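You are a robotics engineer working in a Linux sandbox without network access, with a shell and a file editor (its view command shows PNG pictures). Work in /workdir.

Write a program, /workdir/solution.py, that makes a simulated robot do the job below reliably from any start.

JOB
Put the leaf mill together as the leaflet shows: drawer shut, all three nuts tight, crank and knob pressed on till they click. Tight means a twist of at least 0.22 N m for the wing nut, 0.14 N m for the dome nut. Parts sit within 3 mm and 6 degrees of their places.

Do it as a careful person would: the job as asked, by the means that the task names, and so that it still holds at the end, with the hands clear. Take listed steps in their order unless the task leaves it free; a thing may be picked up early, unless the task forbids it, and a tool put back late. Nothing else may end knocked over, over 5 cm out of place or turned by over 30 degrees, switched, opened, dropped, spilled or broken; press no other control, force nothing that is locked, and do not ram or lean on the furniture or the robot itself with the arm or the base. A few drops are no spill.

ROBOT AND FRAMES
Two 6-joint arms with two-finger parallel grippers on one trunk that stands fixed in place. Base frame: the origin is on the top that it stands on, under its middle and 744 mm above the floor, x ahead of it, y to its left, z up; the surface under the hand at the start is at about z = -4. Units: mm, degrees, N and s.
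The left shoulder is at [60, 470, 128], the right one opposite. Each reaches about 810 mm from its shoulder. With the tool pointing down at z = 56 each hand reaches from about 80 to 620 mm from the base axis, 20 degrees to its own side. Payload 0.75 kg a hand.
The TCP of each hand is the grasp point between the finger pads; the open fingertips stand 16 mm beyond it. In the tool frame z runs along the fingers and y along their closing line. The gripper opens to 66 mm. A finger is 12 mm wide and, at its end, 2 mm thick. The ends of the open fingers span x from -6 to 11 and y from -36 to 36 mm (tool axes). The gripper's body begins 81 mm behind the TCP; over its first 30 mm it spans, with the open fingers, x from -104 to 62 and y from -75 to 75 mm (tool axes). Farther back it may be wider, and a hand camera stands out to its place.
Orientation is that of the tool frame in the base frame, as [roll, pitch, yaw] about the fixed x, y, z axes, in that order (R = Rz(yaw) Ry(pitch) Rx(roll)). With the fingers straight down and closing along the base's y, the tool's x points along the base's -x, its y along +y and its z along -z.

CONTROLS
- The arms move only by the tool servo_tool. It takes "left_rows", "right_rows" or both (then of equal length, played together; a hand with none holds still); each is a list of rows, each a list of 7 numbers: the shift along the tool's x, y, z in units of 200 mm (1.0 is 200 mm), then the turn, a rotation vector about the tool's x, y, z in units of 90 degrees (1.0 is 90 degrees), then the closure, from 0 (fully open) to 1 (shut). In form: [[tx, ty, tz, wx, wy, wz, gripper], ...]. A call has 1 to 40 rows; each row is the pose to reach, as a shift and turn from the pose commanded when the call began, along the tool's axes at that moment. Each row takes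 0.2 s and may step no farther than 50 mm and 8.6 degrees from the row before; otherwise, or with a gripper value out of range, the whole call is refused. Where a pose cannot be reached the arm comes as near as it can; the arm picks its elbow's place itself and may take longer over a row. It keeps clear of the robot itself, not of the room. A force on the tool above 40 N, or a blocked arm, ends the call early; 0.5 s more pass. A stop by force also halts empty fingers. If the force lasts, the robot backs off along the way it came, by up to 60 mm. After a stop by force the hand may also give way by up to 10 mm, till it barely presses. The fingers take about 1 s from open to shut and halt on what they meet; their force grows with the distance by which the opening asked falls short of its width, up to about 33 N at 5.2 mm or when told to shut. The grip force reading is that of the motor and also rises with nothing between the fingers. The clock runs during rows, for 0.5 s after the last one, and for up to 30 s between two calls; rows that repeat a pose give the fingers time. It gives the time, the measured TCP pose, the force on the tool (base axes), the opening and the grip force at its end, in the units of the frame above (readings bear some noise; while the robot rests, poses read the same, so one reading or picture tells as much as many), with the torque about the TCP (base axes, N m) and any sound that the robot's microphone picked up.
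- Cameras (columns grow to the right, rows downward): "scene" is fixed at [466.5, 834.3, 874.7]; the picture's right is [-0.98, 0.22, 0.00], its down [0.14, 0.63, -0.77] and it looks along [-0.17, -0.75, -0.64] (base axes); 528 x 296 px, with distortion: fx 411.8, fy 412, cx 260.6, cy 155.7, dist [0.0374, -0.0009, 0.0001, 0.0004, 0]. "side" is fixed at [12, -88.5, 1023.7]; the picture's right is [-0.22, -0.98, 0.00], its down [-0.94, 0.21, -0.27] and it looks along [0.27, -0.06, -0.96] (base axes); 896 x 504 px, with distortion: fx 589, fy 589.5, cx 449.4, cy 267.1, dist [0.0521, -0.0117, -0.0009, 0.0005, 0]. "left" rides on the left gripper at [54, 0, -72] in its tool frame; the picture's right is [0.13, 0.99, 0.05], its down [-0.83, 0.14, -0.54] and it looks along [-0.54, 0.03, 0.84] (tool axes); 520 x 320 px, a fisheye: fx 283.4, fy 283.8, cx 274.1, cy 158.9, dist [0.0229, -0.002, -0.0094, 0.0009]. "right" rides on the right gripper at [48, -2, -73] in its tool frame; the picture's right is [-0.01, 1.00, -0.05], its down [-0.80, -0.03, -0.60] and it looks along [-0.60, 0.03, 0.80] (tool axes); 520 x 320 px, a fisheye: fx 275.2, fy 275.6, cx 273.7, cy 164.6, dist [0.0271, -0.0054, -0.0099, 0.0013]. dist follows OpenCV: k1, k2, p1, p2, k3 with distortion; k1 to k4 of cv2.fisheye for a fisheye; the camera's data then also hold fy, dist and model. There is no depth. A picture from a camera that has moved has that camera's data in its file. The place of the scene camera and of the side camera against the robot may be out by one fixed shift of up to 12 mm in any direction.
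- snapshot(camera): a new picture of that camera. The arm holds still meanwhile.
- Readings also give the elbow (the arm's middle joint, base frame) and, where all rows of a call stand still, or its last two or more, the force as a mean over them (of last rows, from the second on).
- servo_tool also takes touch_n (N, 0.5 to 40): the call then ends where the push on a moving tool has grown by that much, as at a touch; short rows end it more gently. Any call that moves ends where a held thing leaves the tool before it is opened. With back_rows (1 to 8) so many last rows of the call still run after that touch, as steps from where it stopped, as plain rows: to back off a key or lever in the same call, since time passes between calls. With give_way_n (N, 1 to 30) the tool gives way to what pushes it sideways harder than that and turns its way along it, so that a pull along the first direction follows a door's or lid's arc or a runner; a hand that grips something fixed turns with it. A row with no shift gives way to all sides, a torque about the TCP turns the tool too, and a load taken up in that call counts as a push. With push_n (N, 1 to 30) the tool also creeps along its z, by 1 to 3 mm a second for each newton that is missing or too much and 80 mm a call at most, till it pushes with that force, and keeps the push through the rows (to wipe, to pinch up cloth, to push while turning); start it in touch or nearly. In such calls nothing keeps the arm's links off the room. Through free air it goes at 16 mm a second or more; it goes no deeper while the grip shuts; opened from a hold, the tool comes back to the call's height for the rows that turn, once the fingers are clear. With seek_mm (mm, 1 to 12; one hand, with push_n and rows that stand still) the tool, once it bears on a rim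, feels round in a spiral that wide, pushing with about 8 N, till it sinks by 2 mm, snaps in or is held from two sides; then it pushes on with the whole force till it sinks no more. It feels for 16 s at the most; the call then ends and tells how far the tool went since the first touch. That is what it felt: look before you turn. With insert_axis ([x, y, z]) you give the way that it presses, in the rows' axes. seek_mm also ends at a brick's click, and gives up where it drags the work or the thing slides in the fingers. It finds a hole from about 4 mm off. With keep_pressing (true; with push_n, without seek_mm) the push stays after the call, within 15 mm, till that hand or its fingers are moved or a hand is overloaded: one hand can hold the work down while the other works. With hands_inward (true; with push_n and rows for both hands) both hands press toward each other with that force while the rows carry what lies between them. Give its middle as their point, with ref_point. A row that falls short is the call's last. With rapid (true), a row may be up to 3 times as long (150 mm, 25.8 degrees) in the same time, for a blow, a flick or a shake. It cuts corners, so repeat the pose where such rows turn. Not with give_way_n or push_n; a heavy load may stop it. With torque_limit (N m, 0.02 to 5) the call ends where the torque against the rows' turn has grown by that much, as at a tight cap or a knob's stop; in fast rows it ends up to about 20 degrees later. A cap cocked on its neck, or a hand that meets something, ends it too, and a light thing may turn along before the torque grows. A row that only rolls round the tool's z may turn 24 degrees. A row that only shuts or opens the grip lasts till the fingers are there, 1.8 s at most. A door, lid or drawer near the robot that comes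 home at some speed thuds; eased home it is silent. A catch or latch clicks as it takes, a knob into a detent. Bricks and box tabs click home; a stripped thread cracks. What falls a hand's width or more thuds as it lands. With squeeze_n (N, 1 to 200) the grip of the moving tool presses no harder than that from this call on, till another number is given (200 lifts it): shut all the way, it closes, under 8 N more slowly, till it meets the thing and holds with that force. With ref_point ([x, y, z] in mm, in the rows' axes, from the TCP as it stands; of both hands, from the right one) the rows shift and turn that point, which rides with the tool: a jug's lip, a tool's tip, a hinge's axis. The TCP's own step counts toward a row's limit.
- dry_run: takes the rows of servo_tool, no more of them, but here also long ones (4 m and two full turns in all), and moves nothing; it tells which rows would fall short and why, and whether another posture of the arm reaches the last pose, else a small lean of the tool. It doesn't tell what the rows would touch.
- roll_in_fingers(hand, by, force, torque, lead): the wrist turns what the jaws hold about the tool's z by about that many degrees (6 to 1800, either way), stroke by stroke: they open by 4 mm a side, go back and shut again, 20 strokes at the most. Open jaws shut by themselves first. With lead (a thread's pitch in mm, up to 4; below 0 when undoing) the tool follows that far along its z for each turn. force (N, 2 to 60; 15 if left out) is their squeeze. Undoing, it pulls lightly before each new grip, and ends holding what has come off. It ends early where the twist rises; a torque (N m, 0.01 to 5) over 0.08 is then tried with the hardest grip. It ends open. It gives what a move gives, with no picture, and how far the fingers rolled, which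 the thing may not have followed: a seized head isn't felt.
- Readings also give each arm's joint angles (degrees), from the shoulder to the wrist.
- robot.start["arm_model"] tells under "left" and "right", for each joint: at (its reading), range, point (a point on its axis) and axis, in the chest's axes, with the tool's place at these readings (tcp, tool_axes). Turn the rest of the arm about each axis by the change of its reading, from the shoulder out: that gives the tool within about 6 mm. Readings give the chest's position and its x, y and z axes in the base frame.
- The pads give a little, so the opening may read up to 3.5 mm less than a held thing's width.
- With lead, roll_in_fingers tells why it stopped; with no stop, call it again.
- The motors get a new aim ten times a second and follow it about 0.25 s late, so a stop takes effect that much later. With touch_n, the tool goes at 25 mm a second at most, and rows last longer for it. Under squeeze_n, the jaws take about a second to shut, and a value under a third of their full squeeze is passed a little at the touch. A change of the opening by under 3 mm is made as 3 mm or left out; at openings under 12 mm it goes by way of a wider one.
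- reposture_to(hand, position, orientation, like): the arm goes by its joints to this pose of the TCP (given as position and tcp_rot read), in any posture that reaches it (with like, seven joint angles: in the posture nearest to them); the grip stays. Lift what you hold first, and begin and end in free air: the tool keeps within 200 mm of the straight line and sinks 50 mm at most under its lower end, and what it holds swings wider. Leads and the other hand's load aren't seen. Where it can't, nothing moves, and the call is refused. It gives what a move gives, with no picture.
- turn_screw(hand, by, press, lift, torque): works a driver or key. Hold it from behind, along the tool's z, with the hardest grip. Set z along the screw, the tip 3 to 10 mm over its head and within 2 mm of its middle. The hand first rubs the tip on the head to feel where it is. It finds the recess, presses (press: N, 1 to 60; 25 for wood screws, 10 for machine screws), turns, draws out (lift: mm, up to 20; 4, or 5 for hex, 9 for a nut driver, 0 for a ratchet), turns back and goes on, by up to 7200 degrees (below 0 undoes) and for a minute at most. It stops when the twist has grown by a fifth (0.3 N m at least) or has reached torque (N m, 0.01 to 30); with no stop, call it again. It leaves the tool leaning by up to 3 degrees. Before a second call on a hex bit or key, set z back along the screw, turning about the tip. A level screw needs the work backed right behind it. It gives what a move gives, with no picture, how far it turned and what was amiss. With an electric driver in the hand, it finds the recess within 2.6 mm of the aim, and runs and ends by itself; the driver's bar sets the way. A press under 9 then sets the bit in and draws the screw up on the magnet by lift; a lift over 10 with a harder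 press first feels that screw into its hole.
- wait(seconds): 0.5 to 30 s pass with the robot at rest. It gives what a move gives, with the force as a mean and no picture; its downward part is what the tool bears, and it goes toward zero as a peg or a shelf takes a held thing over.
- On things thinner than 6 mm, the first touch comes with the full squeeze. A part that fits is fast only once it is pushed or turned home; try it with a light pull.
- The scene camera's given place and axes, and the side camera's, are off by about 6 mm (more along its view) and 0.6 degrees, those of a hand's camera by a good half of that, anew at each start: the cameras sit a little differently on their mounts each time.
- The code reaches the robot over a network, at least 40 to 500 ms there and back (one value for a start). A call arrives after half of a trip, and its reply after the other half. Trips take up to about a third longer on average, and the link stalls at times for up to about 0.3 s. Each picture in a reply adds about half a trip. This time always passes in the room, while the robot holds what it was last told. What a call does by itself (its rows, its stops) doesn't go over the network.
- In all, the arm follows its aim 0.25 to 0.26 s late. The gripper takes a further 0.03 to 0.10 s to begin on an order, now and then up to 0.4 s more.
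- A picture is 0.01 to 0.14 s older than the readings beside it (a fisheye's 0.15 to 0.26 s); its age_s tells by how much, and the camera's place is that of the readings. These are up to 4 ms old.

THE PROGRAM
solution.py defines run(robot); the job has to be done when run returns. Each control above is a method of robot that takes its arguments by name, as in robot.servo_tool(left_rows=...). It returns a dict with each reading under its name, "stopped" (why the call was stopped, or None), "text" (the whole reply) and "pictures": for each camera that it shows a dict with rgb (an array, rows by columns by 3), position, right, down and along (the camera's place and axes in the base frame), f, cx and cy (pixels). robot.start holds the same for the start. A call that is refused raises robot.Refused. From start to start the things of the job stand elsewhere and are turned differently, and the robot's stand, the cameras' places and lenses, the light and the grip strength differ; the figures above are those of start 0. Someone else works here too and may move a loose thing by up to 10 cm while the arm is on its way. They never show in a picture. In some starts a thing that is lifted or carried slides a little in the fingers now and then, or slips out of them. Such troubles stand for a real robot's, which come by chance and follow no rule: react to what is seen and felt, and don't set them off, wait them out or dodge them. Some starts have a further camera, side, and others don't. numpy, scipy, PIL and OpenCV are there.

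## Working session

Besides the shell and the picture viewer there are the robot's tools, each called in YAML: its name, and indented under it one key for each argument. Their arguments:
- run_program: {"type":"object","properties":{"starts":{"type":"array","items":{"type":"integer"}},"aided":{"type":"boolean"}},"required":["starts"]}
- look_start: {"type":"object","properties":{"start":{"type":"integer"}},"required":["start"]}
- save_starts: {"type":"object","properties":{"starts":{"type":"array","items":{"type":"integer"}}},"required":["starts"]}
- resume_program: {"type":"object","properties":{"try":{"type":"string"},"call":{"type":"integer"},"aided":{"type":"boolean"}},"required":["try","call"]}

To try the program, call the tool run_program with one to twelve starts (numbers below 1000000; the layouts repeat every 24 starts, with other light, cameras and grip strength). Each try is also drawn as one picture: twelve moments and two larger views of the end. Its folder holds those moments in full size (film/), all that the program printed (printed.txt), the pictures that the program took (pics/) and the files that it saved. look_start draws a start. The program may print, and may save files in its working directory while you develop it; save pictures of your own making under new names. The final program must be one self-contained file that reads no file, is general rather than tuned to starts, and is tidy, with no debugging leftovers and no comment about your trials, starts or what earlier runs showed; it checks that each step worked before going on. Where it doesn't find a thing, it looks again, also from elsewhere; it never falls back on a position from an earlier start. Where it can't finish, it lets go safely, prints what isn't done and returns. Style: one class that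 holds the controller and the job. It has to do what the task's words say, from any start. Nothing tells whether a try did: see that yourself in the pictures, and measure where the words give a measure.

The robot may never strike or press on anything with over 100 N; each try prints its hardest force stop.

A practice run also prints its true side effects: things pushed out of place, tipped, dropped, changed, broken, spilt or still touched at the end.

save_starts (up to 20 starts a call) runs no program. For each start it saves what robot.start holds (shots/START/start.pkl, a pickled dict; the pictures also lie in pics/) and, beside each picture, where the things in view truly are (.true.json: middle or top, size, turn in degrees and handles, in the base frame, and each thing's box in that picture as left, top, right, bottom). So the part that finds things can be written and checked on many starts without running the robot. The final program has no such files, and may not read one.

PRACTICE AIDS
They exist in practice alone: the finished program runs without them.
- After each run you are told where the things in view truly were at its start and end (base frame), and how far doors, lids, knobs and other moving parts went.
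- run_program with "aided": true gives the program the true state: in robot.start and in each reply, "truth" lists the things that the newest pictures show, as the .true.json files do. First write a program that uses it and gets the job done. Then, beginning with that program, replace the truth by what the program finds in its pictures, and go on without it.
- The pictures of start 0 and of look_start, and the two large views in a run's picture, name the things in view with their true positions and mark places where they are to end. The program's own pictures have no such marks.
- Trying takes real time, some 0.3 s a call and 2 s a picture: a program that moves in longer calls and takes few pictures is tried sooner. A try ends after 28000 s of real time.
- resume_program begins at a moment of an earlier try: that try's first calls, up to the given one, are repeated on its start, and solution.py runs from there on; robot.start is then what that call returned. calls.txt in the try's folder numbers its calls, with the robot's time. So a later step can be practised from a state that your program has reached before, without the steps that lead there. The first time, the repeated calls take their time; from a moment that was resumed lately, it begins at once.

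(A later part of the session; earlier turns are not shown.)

```bash
cd /workdir && cat src/a_geom.py src/b_calib.py src/c_shape.py
```

```text
"""Puts the leaf mill together as its leaflet shows."""
from types import SimpleNamespace

import cv2
import numpy as np
from scipy.fft import fft2, ifft2
from scipy.ndimage import binary_erosion
from scipy.spatial import cKDTree
from scipy.spatial.transform import Rotation

# ---------------------------------------------------------------- poses

EX, EY, EZ = np.eye(3)
CROSS = np.array([np.cross(np.eye(3), axis).ravel() for axis in np.eye(3)])


def turn(vector):
    """Rotation matrix of a rotation vector in degrees (or of many)."""
    vector = np.radians(vector)
    angle = np.sqrt((vector * vector).sum(-1))[..., None, None] + 1e-12
    cross = (vector @ CROSS).reshape(*vector.shape, 3) / angle
    return np.eye(3) + np.sin(angle) * cross + (1 - np.cos(angle)) * cross @ cross


def turn_of(matrix):
    return Rotation.from_matrix(matrix).as_rotvec(degrees=True)


def pose(place=(0, 0, 0), axes=np.eye(3)):
    result = np.zeros((*np.broadcast_shapes(np.shape(place)[:-1], np.shape(axes)[:-2]), 4, 4))
    result[..., :3, :3], result[..., :3, 3], result[..., 3, 3] = axes, place, 1
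    return result


def upright(place, yaw=0.0):
    return pose(place, turn(np.multiply.outer(yaw, EZ)))


def shifted(frame, by):
    return pose(frame[..., :3, 3] + by, frame[..., :3, :3])


def inverse(frame):
    return np.linalg.inv(frame)


def apply(frame, points):
    return np.asarray(points, float) @ frame[:3, :3].T + frame[:3, 3]


def unit(vectors):
    return vectors / (np.linalg.norm(vectors, axis=-1, keepdims=True) + 1e-12)


def length(vector):
    return np.linalg.norm(vector, axis=-1)


def heading(vector):
    return np.degrees(np.arctan2(vector[..., 1], vector[..., 0]))


def arccos(value):
    return np.degrees(np.arccos(np.clip(value, -1, 1)))


def wrapped(angle, period=360.0):
    return (angle + period / 2) % period - period / 2


def hand_axes(yaw, lean=0.0):
    """Fingers down, the camera looking towards yaw, the fingertips swung forward by lean."""
    return turn(EZ * yaw) @ turn(EY * (180.0 - lean))


def line(start, goal, step, degrees, ease=False):
    """Poses from after start up to goal, in steps of at most so many mm and degrees."""
    shift, twist = goal[:3, 3] - start[:3, 3], turn_of(start[:3, :3].T @ goal[:3, :3])
    return [pose(start[:3, 3] + shift * share, start[:3, :3] @ turn(twist * share))
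            for share in shares(max(length(shift) / step, length(twist) / degrees), ease)]


def shares(steps, ease):
    """Shares of a way, ending with 1; eased, the first and last steps are shorter."""
    sizes = np.ones(int(steps) + 1)
    if ease and steps > 0.5:
        sizes = np.r_[0.5, sizes[1:], 0.5, 0.2]
    return np.cumsum(sizes) / sizes.sum()


# ---------------------------------------------------------------- arms

SIDES = {"right": 1, "left": -1}
UPPER_ARM, FOREARM, HAND_LENGTH = np.array([59.55, 0.0, 300.0]), 300.0, 199.7
JOINT_AXES = (EZ, EY, EY, EZ, EY, EZ)
JOINT_RANGE = np.array([[-170, -100, 26, -170, 15, -170], [170, 66, 173, 170, 122, 170]])
JOINT_GIVE = np.array([0.7, 0.19, 0.23, 0.6, 0.5, 7.0])  # degrees for each N m

# Spread of an arm's unknown errors: a turn and a shift at each joint and at the camera,
# the sag of each joint under the arm's weight, and the camera's focal length in percent.
ERROR_SPREAD = np.array([
    .2, .2, 1.5, 1, 1, 1, .1, .5, .1, .3, .3, .3, .1, .7, .1, .5, .5, .5,
    .1, .1, 2.5, .5, .5, .5, .1, 2.5, .1, .3, .3, .3, .1, .1, 2.5, .3, .3, .3,
    .4, .4, .4, 3, 3, 3, .01, .05, .1, .3, .5, .1, .2])


def shoulder(hand):
    return np.array([60.0, -470.0 * SIDES[hand], 128.0])


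def tool_poses(hand, joints, errors):
    """Tool poses (n, 4, 4) at joint readings (n, 6), for an arm with these errors."""
    links = (shoulder(hand), 0 * EZ, UPPER_ARM, FOREARM * EZ, 0 * EZ, 0 * EZ)
    sag = np.zeros_like(joints)
    for _ in range(2 if errors.any() else 1):
        place, axes, chain = np.zeros((len(joints), 3)), np.eye(3), []
        for i, error in enumerate(errors[:36].reshape(6, 6)):
            place = place + axes @ (links[i] + error[3:])
            axes = axes @ turn(error[:3]) @ turn(np.outer(joints[:, i] + sag[:, i], JOINT_AXES[i]))
            chain.append((place, axes @ JOINT_AXES[i]))
        masses = (((chain[2][0] + place) / 2, 3), (place + axes @ [-12, 0, 80], 6))
        sag = errors[42:48] * np.transpose([
            sum(np.cross(mass - at, axis)[:, 2] * 0.008 for mass, last in masses if i < last)
            for i, (at, axis) in enumerate(chain)])
    return pose(place + axes[:, :, 2] * HAND_LENGTH, axes)


def read_pose(hand, joints):
    return tool_poses(hand, np.array([joints], float), 0 * ERROR_SPREAD)[0]


def joints_at(hand, frame):
    """Joint angles at which the tool reads as frame (or many); too far off, the arm is stretched."""
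    wrist = frame[..., :3, 3] - frame[..., :3, 2] * HAND_LENGTH - shoulder(hand)
    span, upper, crook = length(wrist), length(UPPER_ARM), heading(UPPER_ARM[::-2])
    lift = arccos(wrist[..., 2] / span) - crook - arccos((upper ** 2 + span ** 2 - FOREARM ** 2) / (2 * upper * span))
    elbow = 180 + crook - arccos((upper ** 2 + FOREARM ** 2 - span ** 2) / (2 * upper * FOREARM))
    rest = turn(np.multiply.outer(lift + elbow, -EY)) @ turn(np.multiply.outer(heading(wrist), -EZ)) @ frame[..., :3, :3]
    return np.stack([heading(wrist), lift, elbow, heading(rest[..., 2]), arccos(rest[..., 2, 2]),
                     heading(rest[..., 2, :2] * [-1, 1])], -1)


def joints_for(arm, goals):
    """Joint readings (n, 6) at which the calibrated tool truly stands at the goals (n, 4, 4)."""
    joints = joints_at(arm.name, np.array(goals))
    for _ in range(3):
        read = tool_poses(arm.name, joints, 0 * arm.errors) @ inverse(tool_poses(arm.name, joints, arm.errors)) @ goals
        joints = joints_at(arm.name, read)
    return joints


def joint_torques(hand, joints, force, at):
    """The torques (N m) with which a point of the tool exerts a force."""
    points = tool_poses(hand, joints + np.eye(7, 6) * 0.01, 0 * ERROR_SPREAD)[:, :3] @ np.append(at, 1)
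    return (points[:6] - points[6]) @ force / np.radians(10)


def joint_lag(joints, way):
    """Degrees by which weight and friction keep the joints from their aims, as they turn this way."""
    _, lift, elbow, roll, bend, _ = np.radians(joints)
    fore = np.sin(lift + elbow) + 0.25 * np.sin(lift + elbow + bend * np.cos(roll))
    whole = fore + 1.3 * np.sin(lift + 0.2)
    return way * [0.14, 0.1 + 0.39 * whole, 0.38, 0.15, 0.19, 0.15] - [0, 0.59 * whole, 0.42 * fore, 0, 0, 0]


def leeway(joints):
    """Degrees to the nearest end of a joint's range."""
    return np.minimum(joints - JOINT_RANGE[0], JOINT_RANGE[1] - joints).min(-1)


def joint_path(arm, start, goal, step=30.0):
    """Joint angles from after start up to goal, in steps of about so many mm at the tool."""
    tools = tool_poses(arm.name, np.linspace(start, goal, 9), 0 * ERROR_SPREAD)
    way = np.linalg.norm(np.diff(tools[:, :3, 3], axis=0), axis=1).sum()
    angle = np.linalg.norm(turn_of(tools[:-1, :3, :3].transpose(0, 2, 1) @ tools[1:, :3, :3]), axis=1).sum()
    return [start + (goal - start) * share for share in shares(max(way / step, angle / 7.5), ease=True)]


# ---------------------------------------------------------------- cameras

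def project(view, points):
    """Pixels of points of the room in a hand camera's fisheye picture."""
    local = (points - view.pose[:3, 3]) @ view.pose[:3, :3]
    off = np.hypot(local[..., 0], local[..., 1]) + 1e-9
    angle = np.arctan2(off, local[..., 2])
    k, square = view.dist, angle * angle
    bent = angle * (1 + square * (k[0] + square * (k[1] + square * (k[2] + square * k[3]))))
    return local[..., :2] * (np.where(angle < 1.3, bent, 9.0) / off)[..., None] * view.focal + view.middle


def sample(image, pixels, how=cv2.INTER_LINEAR):
    """The image's values at pixels (rows, columns, 2); zero outside."""
    return cv2.remap(image, np.ascontiguousarray(pixels, np.float32), None, how)


def table_grid(low, high, step, height):
    x, y = np.meshgrid(np.arange(low[0], high[0], step), np.arange(low[1], high[1], step))
    return np.dstack([x, y, np.full(x.shape, height)])


def masked_blur(image, mask, sigma):
    weight = cv2.GaussianBlur(mask, (0, 0), sigma) + 1e-6
    if image.ndim == 3:
        mask, weight = mask[..., None], weight[..., None]
    return cv2.GaussianBlur(image * mask, (0, 0), sigma) / weight


def disc(radius):
    return cv2.getStructuringElement(cv2.MORPH_ELLIPSE, (2 * radius + 1,) * 2)


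# ---------------------------------------------------------------- calibration on the table's grain

# Where the hands look from: x, y, z, the camera's heading, the lean and the sideways roll.
LOOKOUTS = {
    "left": [(405, 100, 220, -50, 0, 8), (330, 20, 215, -110, -5, -8), (200, -10, 210, -10, -12, 6),
             (150, 70, 260, -75, -14, -8), (210, 170, 200, -160, -15, 10), (300, 160, 265, -40, -13, -5),
             (400, 160, 200, 45, -20, -10), (440, 240, 230, -105, -17, 8), (290, 210, 200, 30, -10, 12),
             (130, 190, 215, -10, -10, -8), (220, 290, 230, -130, -16, -6), (340, 300, 250, -45, -10, 10),
             (300, 400, 280, -20, 0, 0)],
    "right": [(480, -480, 230, -20, -18, 5), (480, -360, 260, -85, -10, -8), (360, -500, 215, 80, -20, -6),
              (300, -470, 235, -80, -12, 8), (260, -400, 200, 140, -8, -6), (230, -330, 215, -100, -10, 10),
              (340, -370, 270, 10, -15, 0), (440, -290, 210, 110, -15, 8), (450, -190, 225, 25, -12, -8),
              (310, -250, 200, -40, -16, 10), (170, -270, 230, 140, -12, -10), (150, -180, 200, 40, -14, 8),
              (170, -70, 215, 0, -6, -8), (270, -140, 265, 65, -12, 0), (390, -70, 220, 130, -10, 6),
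              (300, -20, 205, -45, -14, -10), (290, -190, 205, 160, -18, 10)]}
PARKED = {"left": pose((300, 400, 280), hand_axes(-20)), "right": pose((290, -370, 230), hand_axes(20))}
CALIBRATION_ROUNDS = ((22, (10, 6, 4, 2, 2, 1)), (6, (2, 1, 0.5)), (3, (0.5, 0.4, 0.3)))


def grain_map(view, grid):
    """The wood grain of the bare table as seen from above, and where it is seen."""
    pixels = project(view, grid)
    colour = sample(cv2.GaussianBlur(np.log(view.rgb.astype(np.float32) + 10), (0, 0), 0.6), pixels)
    offset = grid - view.pose[:3, 3]
    seen = (sample(view.clear, pixels, cv2.INTER_NEAREST) > 0) & (
        np.hypot(offset[..., 0], offset[..., 1]) < -1.3 * offset[..., 2])
    if seen.any():
        odd = cv2.medianBlur(colour, 5) - np.median(colour[seen][::7], axis=0)
        seen &= (np.abs(odd[..., 1]) < 0.4) & (np.abs(odd[..., 0] - odd[..., 2]) < 0.25) & (
            np.abs(odd[..., 0] - odd[..., 1]) < 0.15)
    mask = cv2.erode(seen.astype(np.float32), disc(2))
    grey = colour @ np.float32([0.3, 0.5, 0.2])
    grain = masked_blur(grey, mask, 1) - masked_blur(grey, mask, 4)
    return mask * grain / np.sqrt(masked_blur(grain * grain, mask, 4) + 1e-5), mask


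def grain_matches(views, height, reach):
    """Spots of the table seen in two views: the views' numbers and the rays in each camera."""
    step, half, gap = 1.25, 14, 16
    grid = table_grid((-40, -640), (580, 480), step, height)
    maps = [grain_map(view, grid) for view in views]
    edge = half + reach
    inner = np.pad(np.ones(np.subtract(grid.shape[:2], 2 * edge), bool), edge)
    usable = [((cv2.blur(mask, (2 * half + 1,) * 2) > 0.97) & inner)[::gap, ::gap] for _, mask in maps]
    pairs, rays, random = [], [], np.random.default_rng(0)
    for i, j in zip(*np.triu_indices(len(views), 1)):
        for y, x in random.permutation(np.argwhere(usable[i] & usable[j]) * gap)[:20 if reach > 10 else 50]:
            fit = cv2.matchTemplate(maps[j][0][y - edge:y + edge + 1, x - edge:x + edge + 1],
                                    maps[i][0][y - half:y + half + 1, x - half:x + half + 1], cv2.TM_CCOEFF_NORMED)
            _, best, _, (u, v) = cv2.minMaxLoc(fit)
            if best < 0.55 or min(u, v) == 0 or max(u, v) == 2 * reach:
                continue
            near = fit[v - 1:v + 2, u - 1:u + 2]
            skew = (near[0, 2] + near[2, 0] - near[0, 0] - near[2, 2]) / 4
            bend = np.array([[2 * best - near[1, 0] - near[1, 2], skew], [skew, 2 * best - near[0, 1] - near[2, 1]]])
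            if np.linalg.eigvalsh(bend)[0] < 0.03:
                continue
            slip = np.linalg.solve(bend, [near[1, 2] - near[1, 0], near[2, 1] - near[0, 1]]) / 2 + [u - reach, v - reach]
            spots = grid[y, x], grid[y, x] + [*slip * step, 0]
            pairs.append((i, j))
            rays.append([(spot - views[k].pose[:3, 3]) @ views[k].pose[:3, :3] for k, spot in zip((i, j), spots)])
    return np.array(pairs), unit(np.array(rays))


def camera_poses(arm, joints, errors):
    return tool_poses(arm.name, joints, errors) @ arm.mount @ pose(errors[39:42], turn(errors[36:39]))


def place_view(view):
    """Sets a view's pose and lens from its arm's calibration."""
    view.pose = camera_poses(view.arm, view.joints[None], view.arm.errors)[0]
    view.focal = view.arm.focal * (1 + view.arm.errors[48] / 100)


def calibrate(arms, views, height, rounds):
    """Fits the arms' errors and the table's height so that all views agree on the grain.

    Returns the height and the median disagreement in mm.
    """
    size = len(ERROR_SPREAD)
    stiffness = np.append(np.tile(ERROR_SPREAD, len(arms)), 1e3) ** -2
    own = [[i for i, view in enumerate(views) if view.arm is arm] for arm in arms]
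    joints = np.array([view.joints for view in views])
    for reach, tolerances in rounds:
        pairs, rays = grain_matches(views, height, reach)
        first = np.concatenate([arm.errors for arm in arms] + [[height]])
        values = first.copy()
        outward = np.cross(np.cross(EZ, rays), rays)
        outward = unit(outward) * np.arccos(rays[..., 2:]) / 100

        def gaps(values):
            frames, zoom = np.empty((len(views), 4, 4)), np.empty(len(views))
            for k, arm in enumerate(arms):
                frames[own[k]] = camera_poses(arm, joints[own[k]], values[k * size:(k + 1) * size])
                zoom[own[k]] = (values - first)[k * size + 48]
            along = np.einsum("mkij,mkj->mki", frames[pairs, :3, :3], rays - outward * zoom[pairs, None])
            origin = frames[pairs, :3, 3]
            depth = (values[-1] - origin[..., 2:]) / along[..., 2:]
            spots = origin + along * depth
            return (spots[:, 0, :2] - spots[:, 1, :2]) * 600 / depth.sum(1)

        for count, tolerance in enumerate(np.repeat(tolerances, 4)):
            gap = gaps(values)
            if count % 12 == 0:
                slope = np.transpose([(gaps(values + d) - gap).ravel() / 1e-3 for d in np.eye(len(values)) * 1e-3])
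            weight = np.repeat((1 + (gap ** 2).sum(1) / (2 * tolerance) ** 2) ** -2, 2) / max(1, tolerance) ** 2
            values = values - np.linalg.solve(slope.T * weight @ slope + np.diag(stiffness),
                                              slope.T @ (weight * gap.ravel()) + stiffness * values)
        height = values[-1]
        for k, arm in enumerate(arms):
            arm.errors = values[k * size:(k + 1) * size]
        for view in views:
            place_view(view)
    return height, float(np.median(np.linalg.norm(gaps(values), axis=1)))


# ---------------------------------------------------------------- shapes

def lathe(*profile, at=np.eye(4)):
    """A body of revolution. Its profile lists (radius, height) from the bottom to the top;
    a third entry marks a rounded corner, which shows only as an outline."""
    corners = np.array([corner[:2] for corner in profile], float)
    along = np.roll(corners, -1, 0) - corners
    normals = unit(along[:, ::-1] * [1, -1])
    rows = []

    def swept(flat, angles):
        return np.c_[flat[0] * np.cos(angles), flat[0] * np.sin(angles), np.full(len(angles), flat[1])]

    for i, corner in enumerate(corners):
        angles = np.linspace(0, 2 * np.pi, round(corner[0] * 4.1), endpoint=False)
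        rows.append(np.c_[swept(corner, angles), swept((1, 0), angles + np.pi / 2), swept(normals[i - 1], angles),
                          swept(normals[i], angles), np.full(len(angles), len(profile[i]) == 2)])
        angles, count = np.arange(40) * np.pi / 20, round(length(along[i]) / 1.53)
        for share in (np.arange(count) + 0.5) / max(count, 1):
            rows.append(np.c_[swept(corner + along[i] * share, angles), swept(unit(along[i]), angles),
                              swept(normals[i], angles - np.pi / 40), swept(normals[i], angles + np.pi / 40), 0 * angles])
    rows = np.vstack(rows)
    rows[:, :12] = np.c_[apply(at, rows[:, :3]), (rows[:, 3:12].reshape(-1, 3) @ at[:3, :3].T).reshape(-1, 9)]

    def inside(points):
        local = apply(inverse(at), points)
        radius, height = np.hypot(local[..., 0], local[..., 1]), local[..., 2]
        result = np.zeros(radius.shape, bool)
        for (r, z), (dr, dz) in zip(corners, along):
            if dz:
                result ^= ((height > z) != (height > z + dz)) & (radius < r + dr * (height - z) / dz)
        return result

    return rows, inside


def block(xs, ys, zs, at=np.eye(4)):
    """A box; a single number stands for a span to both sides."""
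    spans = np.array([span if np.ndim(span) else (-span, span) for span in (xs, ys, zs)], float)
    spans.sort()
    rows, axes = [], np.eye(3)
    for a, b, c in ((0, 1, 2), (1, 2, 0), (2, 0, 1)):
        count = max(1, round(np.ptp(spans[a]) / 1.53))
        for i, j in ((0, 0), (0, 1), (1, 0), (1, 1)):
            line = np.outer(spans[a, 0] + np.ptp(spans[a]) * (np.arange(count) + 0.5) / count, axes[a])
            ways = np.array([axes[a], axes[b] * (2 * i - 1), axes[c] * (2 * j - 1)]) @ at[:3, :3].T
            rows.append(np.c_[apply(at, line + axes[b] * spans[b, i] + axes[c] * spans[c, j]),
                              np.tile([*ways.ravel(), 1], (count, 1))])

    def inside(points):
        local = apply(inverse(at), points)
        return ((local > spans[:, 0]) & (local <= spans[:, 1])).all(-1)

    return np.vstack(rows), inside


def rod(radius, low, high, x=0.0, y=0.0):
    return lathe((0, low), (radius, low), (radius, high), (0, high), at=pose((x, y, 0)))


def shape(*bodies, holes=()):
    """Joins bodies and cuts holes. The result holds points on all edges and outlines, each
    with its direction and its two faces' normals, and a 1 mm grid of what is solid."""

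    def inside(points):
        solid = np.any([test(points) for _, test in bodies], axis=0)
        for _, test in holes:
            solid &= ~test(points)
        return solid

    rows = [body[0] for body in bodies]
    for cut, _ in holes:
        rows.append(cut * [1, 1, 1, 1, 1, 1, -1, -1, 1, -1, -1, 1, 1])
    rows = np.vstack(rows)
    points, first, second, sharp = rows[:, :3], rows[:, 6:9], rows[:, 9:12], rows[:, 12] > 0
    buried = inside(points + 0.3 * unit(first + second))
    flush = inside(points + 0.3 * (first - second)) != inside(points + 0.3 * (second - first))
    rows = rows[~buried & ~(flush & sharp) & inside(points - 0.3 * unit(first + second))]
    low, high = np.floor(points.min(0)) - 1, np.ceil(points.max(0)) + 2
    across = np.stack(np.meshgrid(0, *map(np.arange, low[1:], high[1:]), indexing="ij"), -1)[0]
    solid = np.array([inside(across + EX * x) for x in np.arange(low[0], high[0])])
    cells, skin = np.argwhere(solid) + low, np.argwhere(solid & ~binary_erosion(solid)) + low
    skin = skin[np.unique(skin // 2.5, axis=0, return_index=True)[1]]
    return SimpleNamespace(points=rows[:, :3], along=rows[:, 3:6], first=rows[:, 6:9], second=rows[:, 9:12],
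                           sharp=rows[:, 12] > 0, low=low, solid=solid, top=points[:, 2].max(),
                           middle=cells.mean(0), core=np.random.default_rng(0).choice(cells, 150), skin=skin,
                           radius=np.linalg.norm(points[:, :2], axis=1).max())


def is_solid(form, points):
    cells = np.clip(np.rint(points - form.low).astype(int), 0, np.array(form.solid.shape) - 1)
    return form.solid[cells[..., 0], cells[..., 1], cells[..., 2]]


# A finger's sections along the tool's z: z, where its inner and its outer face begin in x,
# where both end, and its thickness.
FINGER = np.array([[-85, -23, -23, 35, 30], [-55, -17, -23, 33, 29], [-42, -14, -26, 26, 27], [16, -1.5, -1.5, 9.5, 2]])
PAD = np.array([3.5, 0.7, 15.5])  # the middle between the fingertips, in the tool frame


def finger_points(opening):
    """Corners of the two fingers' sections (finger, section, corner, xyz) in the tool frame."""
    heights = np.array([-75, -65, -55, -42, -34, -26, -18, -10, -3, 3, 8, 12, 16.0])
    inner, outer, front, thick = (np.interp(heights, FINGER[:, 0], column) for column in FINGER.T[1:])
    corners = (inner, 0 * thick), (outer, thick), (front, 0 * thick), (front, thick)
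    return np.array([[[x, PAD[1] + side * (opening / 2 + y), heights] for x, y in corners]
                     for side in (-1, 1)]).transpose(0, 3, 1, 2)


def hand_points(opening):
    """Points on the fingers, their rail, the camera, the bracket and the wrist, in the tool frame."""
    corners = finger_points(opening)
    points = list(np.linspace(corners[:, :, :2], corners[:, :, 2:], 5).reshape(-1, 3))
    for xs, y, z in (((-24, 24), 75, -77), ((-24, 24), 75, -100), ((34, 66), 10, -71), ((-104, -34), 24, -104)):
        points += [(x, across, z) for x in np.linspace(*xs, 6 if z > -90 else 4)
                   for across in np.linspace(-y, y, 1 + y // (5 if z > -90 else 12))]
    return np.array(points + [(x, y, z) for x in (-35, 35) for y in (-35, 35) for z in (-150, -200)])


def clear_of_fingers(view, opening):
    """The part of a hand camera's picture that shows the room."""
    tool = tool_poses(view.arm.name, view.joints[None], view.arm.errors)[0]
    mask = np.ones(view.rgb.shape[:2], np.uint8)
    for finger in project(view, apply(tool, finger_points(opening))):
        for lower, upper in zip(finger, finger[1:]):
            cv2.fillConvexPoly(mask, cv2.convexHull(np.vstack([lower, upper]).round().astype(np.int32)), 0)
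    rows, columns = np.indices(mask.shape)
    mask[np.hypot(columns - view.middle[0], rows - view.middle[1]) > view.focal[0] * 1.02] = 0
    return cv2.erode(mask, disc(4), borderValue=0)
```

```bash
cd /workdir && cat src/d_fit.py src/e_parts.py src/f_find.py
```

```text
# ---------------------------------------------------------------- fitting shapes to pictures

def edge_field(rgb, sigma=0.8):
    """Per pixel: edge strength squared, split by the doubled angle of its normal, and its total."""
    image = cv2.GaussianBlur(rgb.astype(np.float32), (0, 0), sigma)
    level = cv2.blur(image, (9, 9)) + 25
    dx, dy = (cv2.Sobel(image, cv2.CV_32F, *order, scale=1 / 8) / level for order in ((1, 0), (0, 1)))
    mean = np.full((1, 3), 1 / 3, np.float32)
    xx, yy, xy = cv2.transform(dx * dx, mean), cv2.transform(dy * dy, mean), cv2.transform(dx * dy, mean)
    return cv2.merge([xx - yy, 2 * xy, xx + yy])


def edge_response(view, pixels, normals):
    """At pixels (points, places, 2): the strength of edges across the normals, and the same as -1 to 1."""
    field = sample(view.edges, pixels)
    across = field[..., 0] * (normals[:, :1] ** 2 - normals[:, 1:] ** 2) + field[..., 1] * 2 * normals[:, :1] * normals[:, 1:]
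    return across, across / (field[..., 2] + FAINT_EDGE ** 2)


FAINT_EDGE = 0.025
RAY_STEPS = np.r_[2.5:20:1.25, 20:120:3]


def hidden_by(thing, frame, points, eye):
    local, eye = apply(inverse(frame), points) / thing.scale, apply(inverse(frame), eye) / thing.scale
    return is_solid(thing.form, local[:, None] + unit(eye - local)[:, None] * RAY_STEPS[:, None]).any(1)


def seen_edges(thing, frame, view, others=()):
    """Numbers of the shape's points that show as an edge in this view."""
    form = thing.form
    to_eye = apply(inverse(frame), view.pose[:3, 3]) / thing.scale - form.points
    first, second = (np.einsum("ij,ij->i", normal, to_eye) > 0 for normal in (form.first, form.second))
    chosen = np.flatnonzero((first != second) | (first & form.sharp))
    for blocker, where in [(None, None), (thing, frame)] + [(other, other.pose) for other in others]:
        if not len(chosen):
            break
        outward = unit(form.first[chosen] + form.second[chosen])
        points = apply(frame, (form.points[chosen] + 0.8 * outward) * thing.scale)
        if blocker is None:
            chosen = chosen[sample(view.clear, project(view, points)[:, None], cv2.INTER_NEAREST)[:, 0] > 0]
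        else:
            chosen = chosen[~hidden_by(blocker, where, points, view.pose[:3, 3])]
    return chosen


def drawn_edges(thing, frame, view, chosen):
    """Edge points in the room, their pixels, their normals, and the pixels' change per mm."""
    points = apply(frame, thing.form.points[chosen] * thing.scale)
    pixels = project(view, points[:, None] + np.vstack([np.zeros(3), np.eye(3) * 0.1]))
    slope = (pixels[:, 1:] - pixels[:, :1]) * 10
    along = unit(np.einsum("ni,nij->nj", thing.form.along[chosen] @ frame[:3, :3].T, slope))
    return points, pixels[:, 0], along[:, ::-1] * [1, -1], slope


def agreement(thing, frame, views, others=(), moves=np.eye(4)[None]):
    """For each small move of the frame: the share of the shape's edges that the pictures bear out."""
    total, count = np.zeros(len(moves)), 8
    for view in views:
        chosen = seen_edges(thing, frame, view, others)
        chosen = chosen[::1 + len(chosen) * len(moves) // 200000]
        if len(chosen):
            points, _, normals, _ = drawn_edges(thing, frame, view, chosen)
            moved = (points @ moves[:, :3, :3].reshape(-1, 3).T).reshape(len(points), -1, 3) + moves[:, :3, 3]
            total += edge_response(view, project(view, moved), normals)[1].sum(0)
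            count += len(chosen)
    return total / count


def flat_grid(reach, step):
    """Level vectors on a grid, none longer than reach."""
    marks = np.arange(-(reach // step), reach // step + 1) * step
    return np.array([(x, y, 0) for x in marks for y in marks if np.hypot(x, y) <= reach])


def edge_offsets(view, pixels, normals, reach):
    """How far along each normal the nearest clear edge lies, and how clear it is."""
    steps = np.arange(-np.ceil(reach) - 1, np.ceil(reach) + 1.5)
    across, clarity = edge_response(view, pixels[:, None] + normals[:, None] * steps[:, None], normals)
    strength = np.sqrt(np.maximum(across, 0))
    before, here, after = strength[:, :-2], strength[:, 1:-1], strength[:, 2:]
    merit = (here >= before) * (here > after) * clarity[:, 1:-1] * np.sqrt(here) * np.exp(-0.5 * (steps[1:-1] / reach) ** 2)
    at = np.arange(len(pixels)), merit.argmax(1)
    offset = steps[1:-1][at[1]] + 0.5 * (after - before)[at] / np.maximum((2 * here - before - after)[at], 1e-6)
    return np.where(merit[at] > 0, offset, 0), np.where(merit[at] > 0, clarity[:, 1:-1][at], 0)


def fit(thing, frame, views, spread, others=(), reaches=(3, 2, 1.2), about=None, grow=0.0, guess=(0,) * 6):
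    """Refines a thing's pose. spread: how far it may shift along and turn about the axes of
    the frame about (its own by default); grow: by how many percent its size may be changed.
    guess: the shift and turn to begin with. Returns the pose and the share of edges matched."""
    about = frame if about is None else about
    stiffness, change, quality = np.maximum([*spread, grow], 1e-4) ** -2.0, np.append(guess, 0.0), 0.0
    local, scale = inverse(about) @ frame, thing.scale
    frame = about @ pose(change[:3], turn(change[3:6])) @ local
    for reach in reaches:
        seen = [(view, chosen) for view in views if len(chosen := seen_edges(thing, frame, view, others))]
        for _ in range(3 if seen else 0):
            rows = []
            for view, chosen in seen:
                points, pixels, normals, slope = drawn_edges(thing, frame, view, chosen)
                pull = np.einsum("nij,nj->ni", slope, normals)
                swell = np.einsum("ni,ni->n", pull, points - frame[:3, 3]) / 100
                pull, lever = pull @ about[:3, :3], apply(inverse(about), points) - change[:3]
                rows.append(np.c_[pull, np.radians(np.cross(lever, pull)), swell, *edge_offsets(view, pixels, normals, reach)])
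            rows = np.vstack(rows)
            slope, offset = rows[:, :7], rows[:, 7]
            weight = rows[:, 8] / (1 + (offset / reach) ** 2) ** 2
            quality = weight.sum() / (len(weight) + 8)
            change += np.linalg.solve(slope.T * weight @ slope + np.diag(stiffness),
                                      slope.T @ (weight * offset) - stiffness * change)
            frame = about @ pose(change[:3], turn(change[3:6])) @ local
            if grow:
                thing.scale = scale * (1 + change[6] / 100)
    return pose(frame[:3, 3], turn(turn_of(frame[:3, :3]))), quality


def locate(thing, frame, views, spread, others=(), about=None):
    """As fit, but it first searches round the pose, so the thing may be well off it."""
    about = frame if about is None else about
    draws = np.random.default_rng(0).normal(size=(1500, 6)) * np.sign(spread)
    draws[0] = 0
    guesses = draws * spread
    scores = agreement(thing, frame, views, others, about @ pose(guesses[:, :3], turn(guesses[:, 3:])) @ inverse(about))
    best = np.argsort(0.003 * length(draws) ** 2 - scores)[:3]
    fits = [fit(thing, frame, views, spread, others, about=about, guess=guesses[i]) for i in (0, *best)]
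    return fits[np.argmax([quality for _, quality in fits] + np.array([0.02, 0, 0, 0]))]


# ---------------------------------------------------------------- the parts, at their middle size

FRONT, SILL, SOCKET_TOP, DECK, STUD_TOP, STUD_SPAN = -47.0, 12.6, 66.9, 72.4, 123.8, 73.5
CRANK_THROW, SPINDLE_LENGTH = 78.3, 145.0


def tube(outer, inner, low, high):
    return lathe((inner, low), (outer, low), (outer, high), (inner, high))


def stud(low, high, thread, y=0.0):
    return lathe((0, low), (3.6, low), (3.6, high - thread, 0), (3.9, high - thread + 1), (3.9, high - 1, 0),
                 (3, high), (0, high), at=pose(EY * y))


def build_forms():
    """The shape of each thing. Its origin lies in the middle of its foot, its z points up,
    and in the finished mill all are turned alike."""
    wings = []
    for yaw in (0, 180):
        end = upright((0, 0, 0), yaw) @ pose((0, 13.6, 15.2), turn(EX * 47))
        wings += [block(1.8, (-10, 0), 4.9, at=end),
                  lathe((0, -1.8), (5, -1.8), (5, 1.8), (0, 1.8), at=end @ pose(axes=turn(EY * 90)))]
    return {
        "base": shape(block((FRONT, 49.7), 93, (55.3, DECK)), block((FRONT, 49.7), (40.4, 93), (SILL, 55.3)),
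                      block((FRONT, 49.7), (-93, -40.4), (SILL, 55.3)), block((40, 49.7), 40.4, (SILL, 55.3)),
                      block((-55.3, 58), 105, (0, SILL)), tube(32.2, 28.6, DECK, 76.4),
                      *[stud(DECK, STUD_TOP, 18, side * STUD_SPAN) for side in (-1, 1)],
                      holes=[lathe((12.2, 55.3), (19.2, 55.3), (19.2, DECK), (0, DECK), (0, 58.7), (9, 58.7),
                                   (9, SOCKET_TOP), (12.2, SOCKET_TOP))]),
        "drawer": shape(block((0, 80.5), 38.5, (0, 3)), block((0, 80.5), (35.7, 38.5), (3, 39.7)),
                        block((0, 80.5), (-38.5, -35.7), (3, 39.7)), block((77.7, 80.5), 35.7, (3, 39.7)),
                        block((0, 2.8), 35.7, (3, 39.7)), block((-8.5, 0), 44.3, (0, 44)),
                        lathe((0, 8.5), (3.5, 8.5), (3.5, 14.4), (8.2, 14.4), (8.2, 25), (0, 25),
                              at=pose((0, 0, 22.8), turn(EY * -90)))),
        "clamp plate": shape(block(28.1, 89, (0, 8.1)), holes=[
            rod(17.9, 0, 8.1), rod(4.3, 0, 8.1, 0, STUD_SPAN), rod(4.3, 0, 8.1, 0, -STUD_SPAN)]),
        "hopper": shape(lathe((14.1, 0), (16.8, 0), (16.8, 7), (25.9, 7), (35.8, 30, 0), (45, 56), (42.2, 56),
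                              (33.3, 30, 0), (14.1, 10))),
        "peg block": shape(block(24.3, 24.3, (0, 32.5)), holes=[rod(4.3, 4, 32.5)]),
        "bearing bar": shape(block(11.6, 51.6, (8, 15.3)), block(11.6, (47.1, 51.6), (0, 8)),
                             block(11.6, (-51.6, -47.1), (0, 8)), holes=[rod(6.9, 8, 15.3)]),
        "crank": shape(tube(10.4, 4.2, 0, 10.9), block(7, (5 - CRANK_THROW, -7), (0, 10.9)),
                       rod(9.6, 0, 10.9, 0, -CRANK_THROW), rod(2.9, 10.9, 31.3, 0, -CRANK_THROW)),
        "ring burr": shape(lathe((19.5, 0), (27, 0), (27, 27), (20.7, 27))),
        "cone burr": shape(lathe((4.4, 0), (17.8, 0), (9.3, 18.6, 0), (9.3, 25.4), (4.4, 25.4))),
        "foot bearing": shape(lathe((0, 0), (8.4, 0), (8.4, 23.4), (4.3, 23.4), (4.3, 4), (0, 4))),
        "spacer": shape(tube(8.6, 4.2, 0, 26.8)),
        "wing nut": shape(tube(7.9, 3.9, 0, 11.4), *wings),
        "flanged bush": shape(lathe((3.9, 0), (6.3, 0), (6.3, 6.5), (11.4, 6.5), (11.4, 14.3), (3.9, 14.3))),
        "nylon collar": shape(tube(10.6, 3.9, 0, 11.6)),
        "dome nut": shape(lathe((0, 0), (12.9, 0), (12.9, 11, 0), (11.6, 15, 0), (7.3, 18.5, 0), (0, 20.3, 0))),
        "knob": shape(lathe((0, 0), (8.9, 0), (8.9, 9.8, 0), (12, 14, 0), (13.7, 23, 0), (12.1, 29.9),
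                            (6, 32.4, 0), (0, 33, 0))),
        "spindle": shape(stud(0, SPINDLE_LENGTH, 13))}


def pinch(width, tip, x=0.0, y=0.0, yaws=(0,), leans=(0,), roll=0.0, gap=7.0):
    """Ways to take a part: the pads close on that width at x, y and reach down to the height
    tip. They come down with a gap to each side."""
    return [SimpleNamespace(width=width, point=np.array([x, y, tip]), lean=lean, gap=gap,
                            axes=turn(EX * roll) @ hand_axes(yaw, lean)) for yaw in yaws for lean in leans]


def hand_on(grasp, scale):
    """The tool's pose in the frame of the part that it takes."""
    corner = abs(grasp.axes[2] * [5.5, 0, 4]).sum()
    return pose(grasp.point * scale + EZ * corner - grasp.axes @ (PAD - 4 * EZ), grasp.axes)


def kind(tint, period=0, grasps=(), count=1, weight=0.0):
    """tint: the colour against the table's. period: the turn after which it looks the same, 0 if round."""
    return SimpleNamespace(tint=np.array(tint), period=period, grasps=list(grasps), count=count, weight=weight)


BRASS, RED, WOOD = (-0.43, 0.14, 0.7), (-0.35, 0.55, -0.18), (-0.35, 0.14, 0.14)
KINDS = {
    "base": kind(WOOD, 360),
    "drawer": kind(WOOD, 360, [grasp for y in (-17, 17) for grasp in pinch(11.3, 22, -2.85, y, (90, -90), (0, 20, -20))]),
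    "clamp plate": kind(RED, 180, pinch(56.2, 0, yaws=(90,), leans=(24, 30), gap=4)),
    "hopper": kind((-1.1, 0.44, 0.62), 0, pinch(5, 41, y=39.7, yaws=(0, 180), roll=-19.5)),
    "peg block": kind(WOOD, 90),
    "bearing bar": kind(RED, 180, pinch(23.2, 5, yaws=(90,))),
    "crank": kind((-0.46, -0.11, -0.21), 360, pinch(20.8, 2.5, yaws=(90, -90))),
    "ring burr": kind((-0.65, -0.04, -0.11), 0, pinch(54, 14, leans=(26, 31, 36), gap=5)),
    "cone burr": kind((-0.32, -0.02, -0.04), 0, pinch(18.6, 17.5, leans=(26, 32))),
    "foot bearing": kind(BRASS, 0, pinch(16.8, 14, gap=5)),
    "spacer": kind((-0.9, -0.06, -0.17), 0, pinch(17.2, 14), count=2),
    "wing nut": kind(BRASS, 180, pinch(15.8, 3, yaws=(90,)), count=2),
    "flanged bush": kind(BRASS, 0, pinch(22.8, 7.5)),
    "nylon collar": kind((0.35, -0.08, -0.2), 0, pinch(21.2, 3)),
    "dome nut": kind(BRASS, 0, pinch(25.8, 3)),
    "knob": kind((-0.65, 0.12, -0.12), 0, pinch(27.4, 16)),
    "spindle": kind((-0.3, 0.0, 0.0), 0, pinch(7, 85))}

# The leaflet leans behind the mill; these points, in the mill's frame, keep the hands off it.
LEAFLET = np.array([(200 + 0.55 * z, y, z) for y in np.arange(-255, 230, 6.0) for z in np.arange(0, 290, 6.0)])


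# ---------------------------------------------------------------- searching the table

class Chart:
    """The edges that many views agree on, as seen from above on level planes."""

    STEP = 1.4

    def __init__(self, views, height, low, high):
        self.low, self.height, self.fields, self.layers = np.array(low[:2], float), height, [], {}
        self.size = tuple(cv2.getOptimalDFTSize(int(side / self.STEP)) for side in np.subtract(high[:2], low[:2]))
        for view in views:
            eye = view.pose[:3, 3]
            coarse = table_grid(eye - 480, eye + 480, 16, height)
            seen = coarse[self.weight(view, coarse, project(view, coarse)) > 0]
            if len(seen):
                grid = table_grid(seen.min(0) - 16, seen.max(0) + 16, self.STEP, height)
                pixels = project(view, grid)
                rgb, weight = sample(view.rgb, pixels), 3000 * self.weight(view, grid, pixels)[..., None]
                edges = edge_field(rgb)
                self.fields.append((eye, grid[0, 0, :2], [np.dstack([values * weight, weight]).astype(np.int16) for values in (
                    edges[..., :2] / (edges[..., 2:] + FAINT_EDGE ** 2), tints(rgb, view))]))

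    @staticmethod
    def weight(view, grid, pixels):
        offset = grid - view.pose[:3, 3]
        distance = np.linalg.norm(offset, axis=-1)
        return sample(view.clear, pixels, cv2.INTER_NEAREST) * np.clip(-offset[..., 2] / distance - 0.5, 0, 0.3) * (
            1000 / np.maximum(distance, 150))

    def mean(self, which, height):
        """The views' mean of the edges (0) or the tints (1) at that height."""
        total = np.zeros((*self.size[::-1], 3 + which), np.float32)
        for eye, corner, fields in self.fields:
            zoom = (eye[2] - height) / (eye[2] - self.height)
            shift = (eye[:2] + (corner - eye[:2]) * zoom - self.low) / self.STEP
            total += cv2.warpAffine(fields[which], np.c_[np.eye(2) * zoom, shift], self.size)
        return total[..., :-1] / (total[..., -1:] + 200)

    def layer(self, height):
        """The spectrum of the edges at that height."""
        if height not in self.layers:
            self.layers = dict(list(self.layers.items())[-5:])
            self.layers[height] = fft2(self.mean(0, height) @ np.complex64([1, 1j]))
        return self.layers[height]

    def stencil(self, places, values):
        """The spectrum that gathers a layer's values from these places (x + iy) around each spot."""
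        kernel, at = np.zeros(self.size[::-1], np.complex64), np.round(-places / self.STEP)
        np.add.at(kernel, (at.imag.astype(int) % self.size[1], at.real.astype(int) % self.size[0]), values)
        return fft2(kernel)

    def spots(self, thing, rest, yaws, count):
        """The likeliest poses of a thing that rests like this, turned by one of the yaws."""
        form, up = thing.form, rest[2, :3]
        first, second = form.first @ up > 0.01, form.second @ up > 0.01
        chosen = np.flatnonzero(((first != second) | (first & form.sharp)) & (np.abs(form.along @ up) < 0.8))
        lifted = form.points[chosen] + 0.8 * unit(form.first[chosen] + form.second[chosen])
        chosen = chosen[~is_solid(form, lifted[:, None] + up * RAY_STEPS[:, None]).any(1)]
        points, core = apply(rest, form.points[chosen] * thing.scale), apply(rest, form.core * thing.scale)
        along = form.along[chosen] @ rest[:3, :3].T
        bands = np.round((points[:, 2].max() - points[:, 2]) / 5).astype(int)
        sizes = np.bincount(bands)
        groups = [bands == band for band in np.argsort(-sizes)[:3] if sizes[band] > 0.2 * sizes.max()]
        wrong = fft2(np.minimum(colour_penalty(thing, self.mean(1, np.percentile(core[:, 2], 75))), 0.5).astype(np.float32))
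        best, best_yaw = np.full(self.size[::-1], -1.0), np.zeros(self.size[::-1])
        for yaw in yaws:
            flat = np.array([1, 1j, 0]) * np.exp(1j * np.radians(yaw))
            total = wrong * self.stencil(core @ flat, -1 / len(core))
            for group in groups:
                total += self.layer(round(points[group, 2].mean())) * self.stencil(
                    points[group] @ flat, -np.exp(-2j * np.angle(along[group] @ flat)) / np.sum(groups))
            score = ifft2(total).real
            best_yaw[score > best] = yaw
            best = np.maximum(best, score)
        found = []
        for _ in range(count):
            _, score, _, at = cv2.minMaxLoc(best)
            found.append((score, upright((*(self.low + np.multiply(at, self.STEP)), 0), best_yaw[at[::-1]]) @ rest))
            cv2.circle(best, at, 9, -1, -1)
        return found


def nearest_views(thing, frame, views, count):
    """The views that show a thing best."""
    middle = apply(frame, thing.form.middle * thing.scale)
    showing = [view for view in views if sample(view.clear, project(view, middle[None, None]), cv2.INTER_NEAREST)[0, 0]]
    return sorted(showing, key=lambda view: length(view.pose[:3, 3] - middle))[:count]


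def tints(rgb, view):
    """Colours against the table's in that view: brightness, redness and yellowness, as logarithms."""
    table = np.percentile(view.rgb[::6, ::6][view.clear[::6, ::6] > 0], 65, axis=0)
    return np.log((rgb + 10.0) / (table + 10)) @ [[0.33, 1, 0], [0.34, -1, 1], [0.33, 0, -1]]


def colour_penalty(thing, tint):
    own = thing.kind.tint
    spread = [0.17, 0.06 + 0.15 * abs(own[1]), 0.09 + 0.25 * max(own[2], 0)]
    return 0.15 * np.maximum(0.0, length((tint - own) / spread) - 2)


def tint_of(thing, frame, views):
    points, seen = apply(frame, thing.form.core * thing.scale), [np.zeros(3)]
    for view in views:
        pixels = project(view, points)[:, None]
        seen.append(tints(sample(view.rgb, pixels)[sample(view.clear, pixels, cv2.INTER_NEAREST) > 0], view))
    return np.median(np.vstack(seen), axis=0)
```

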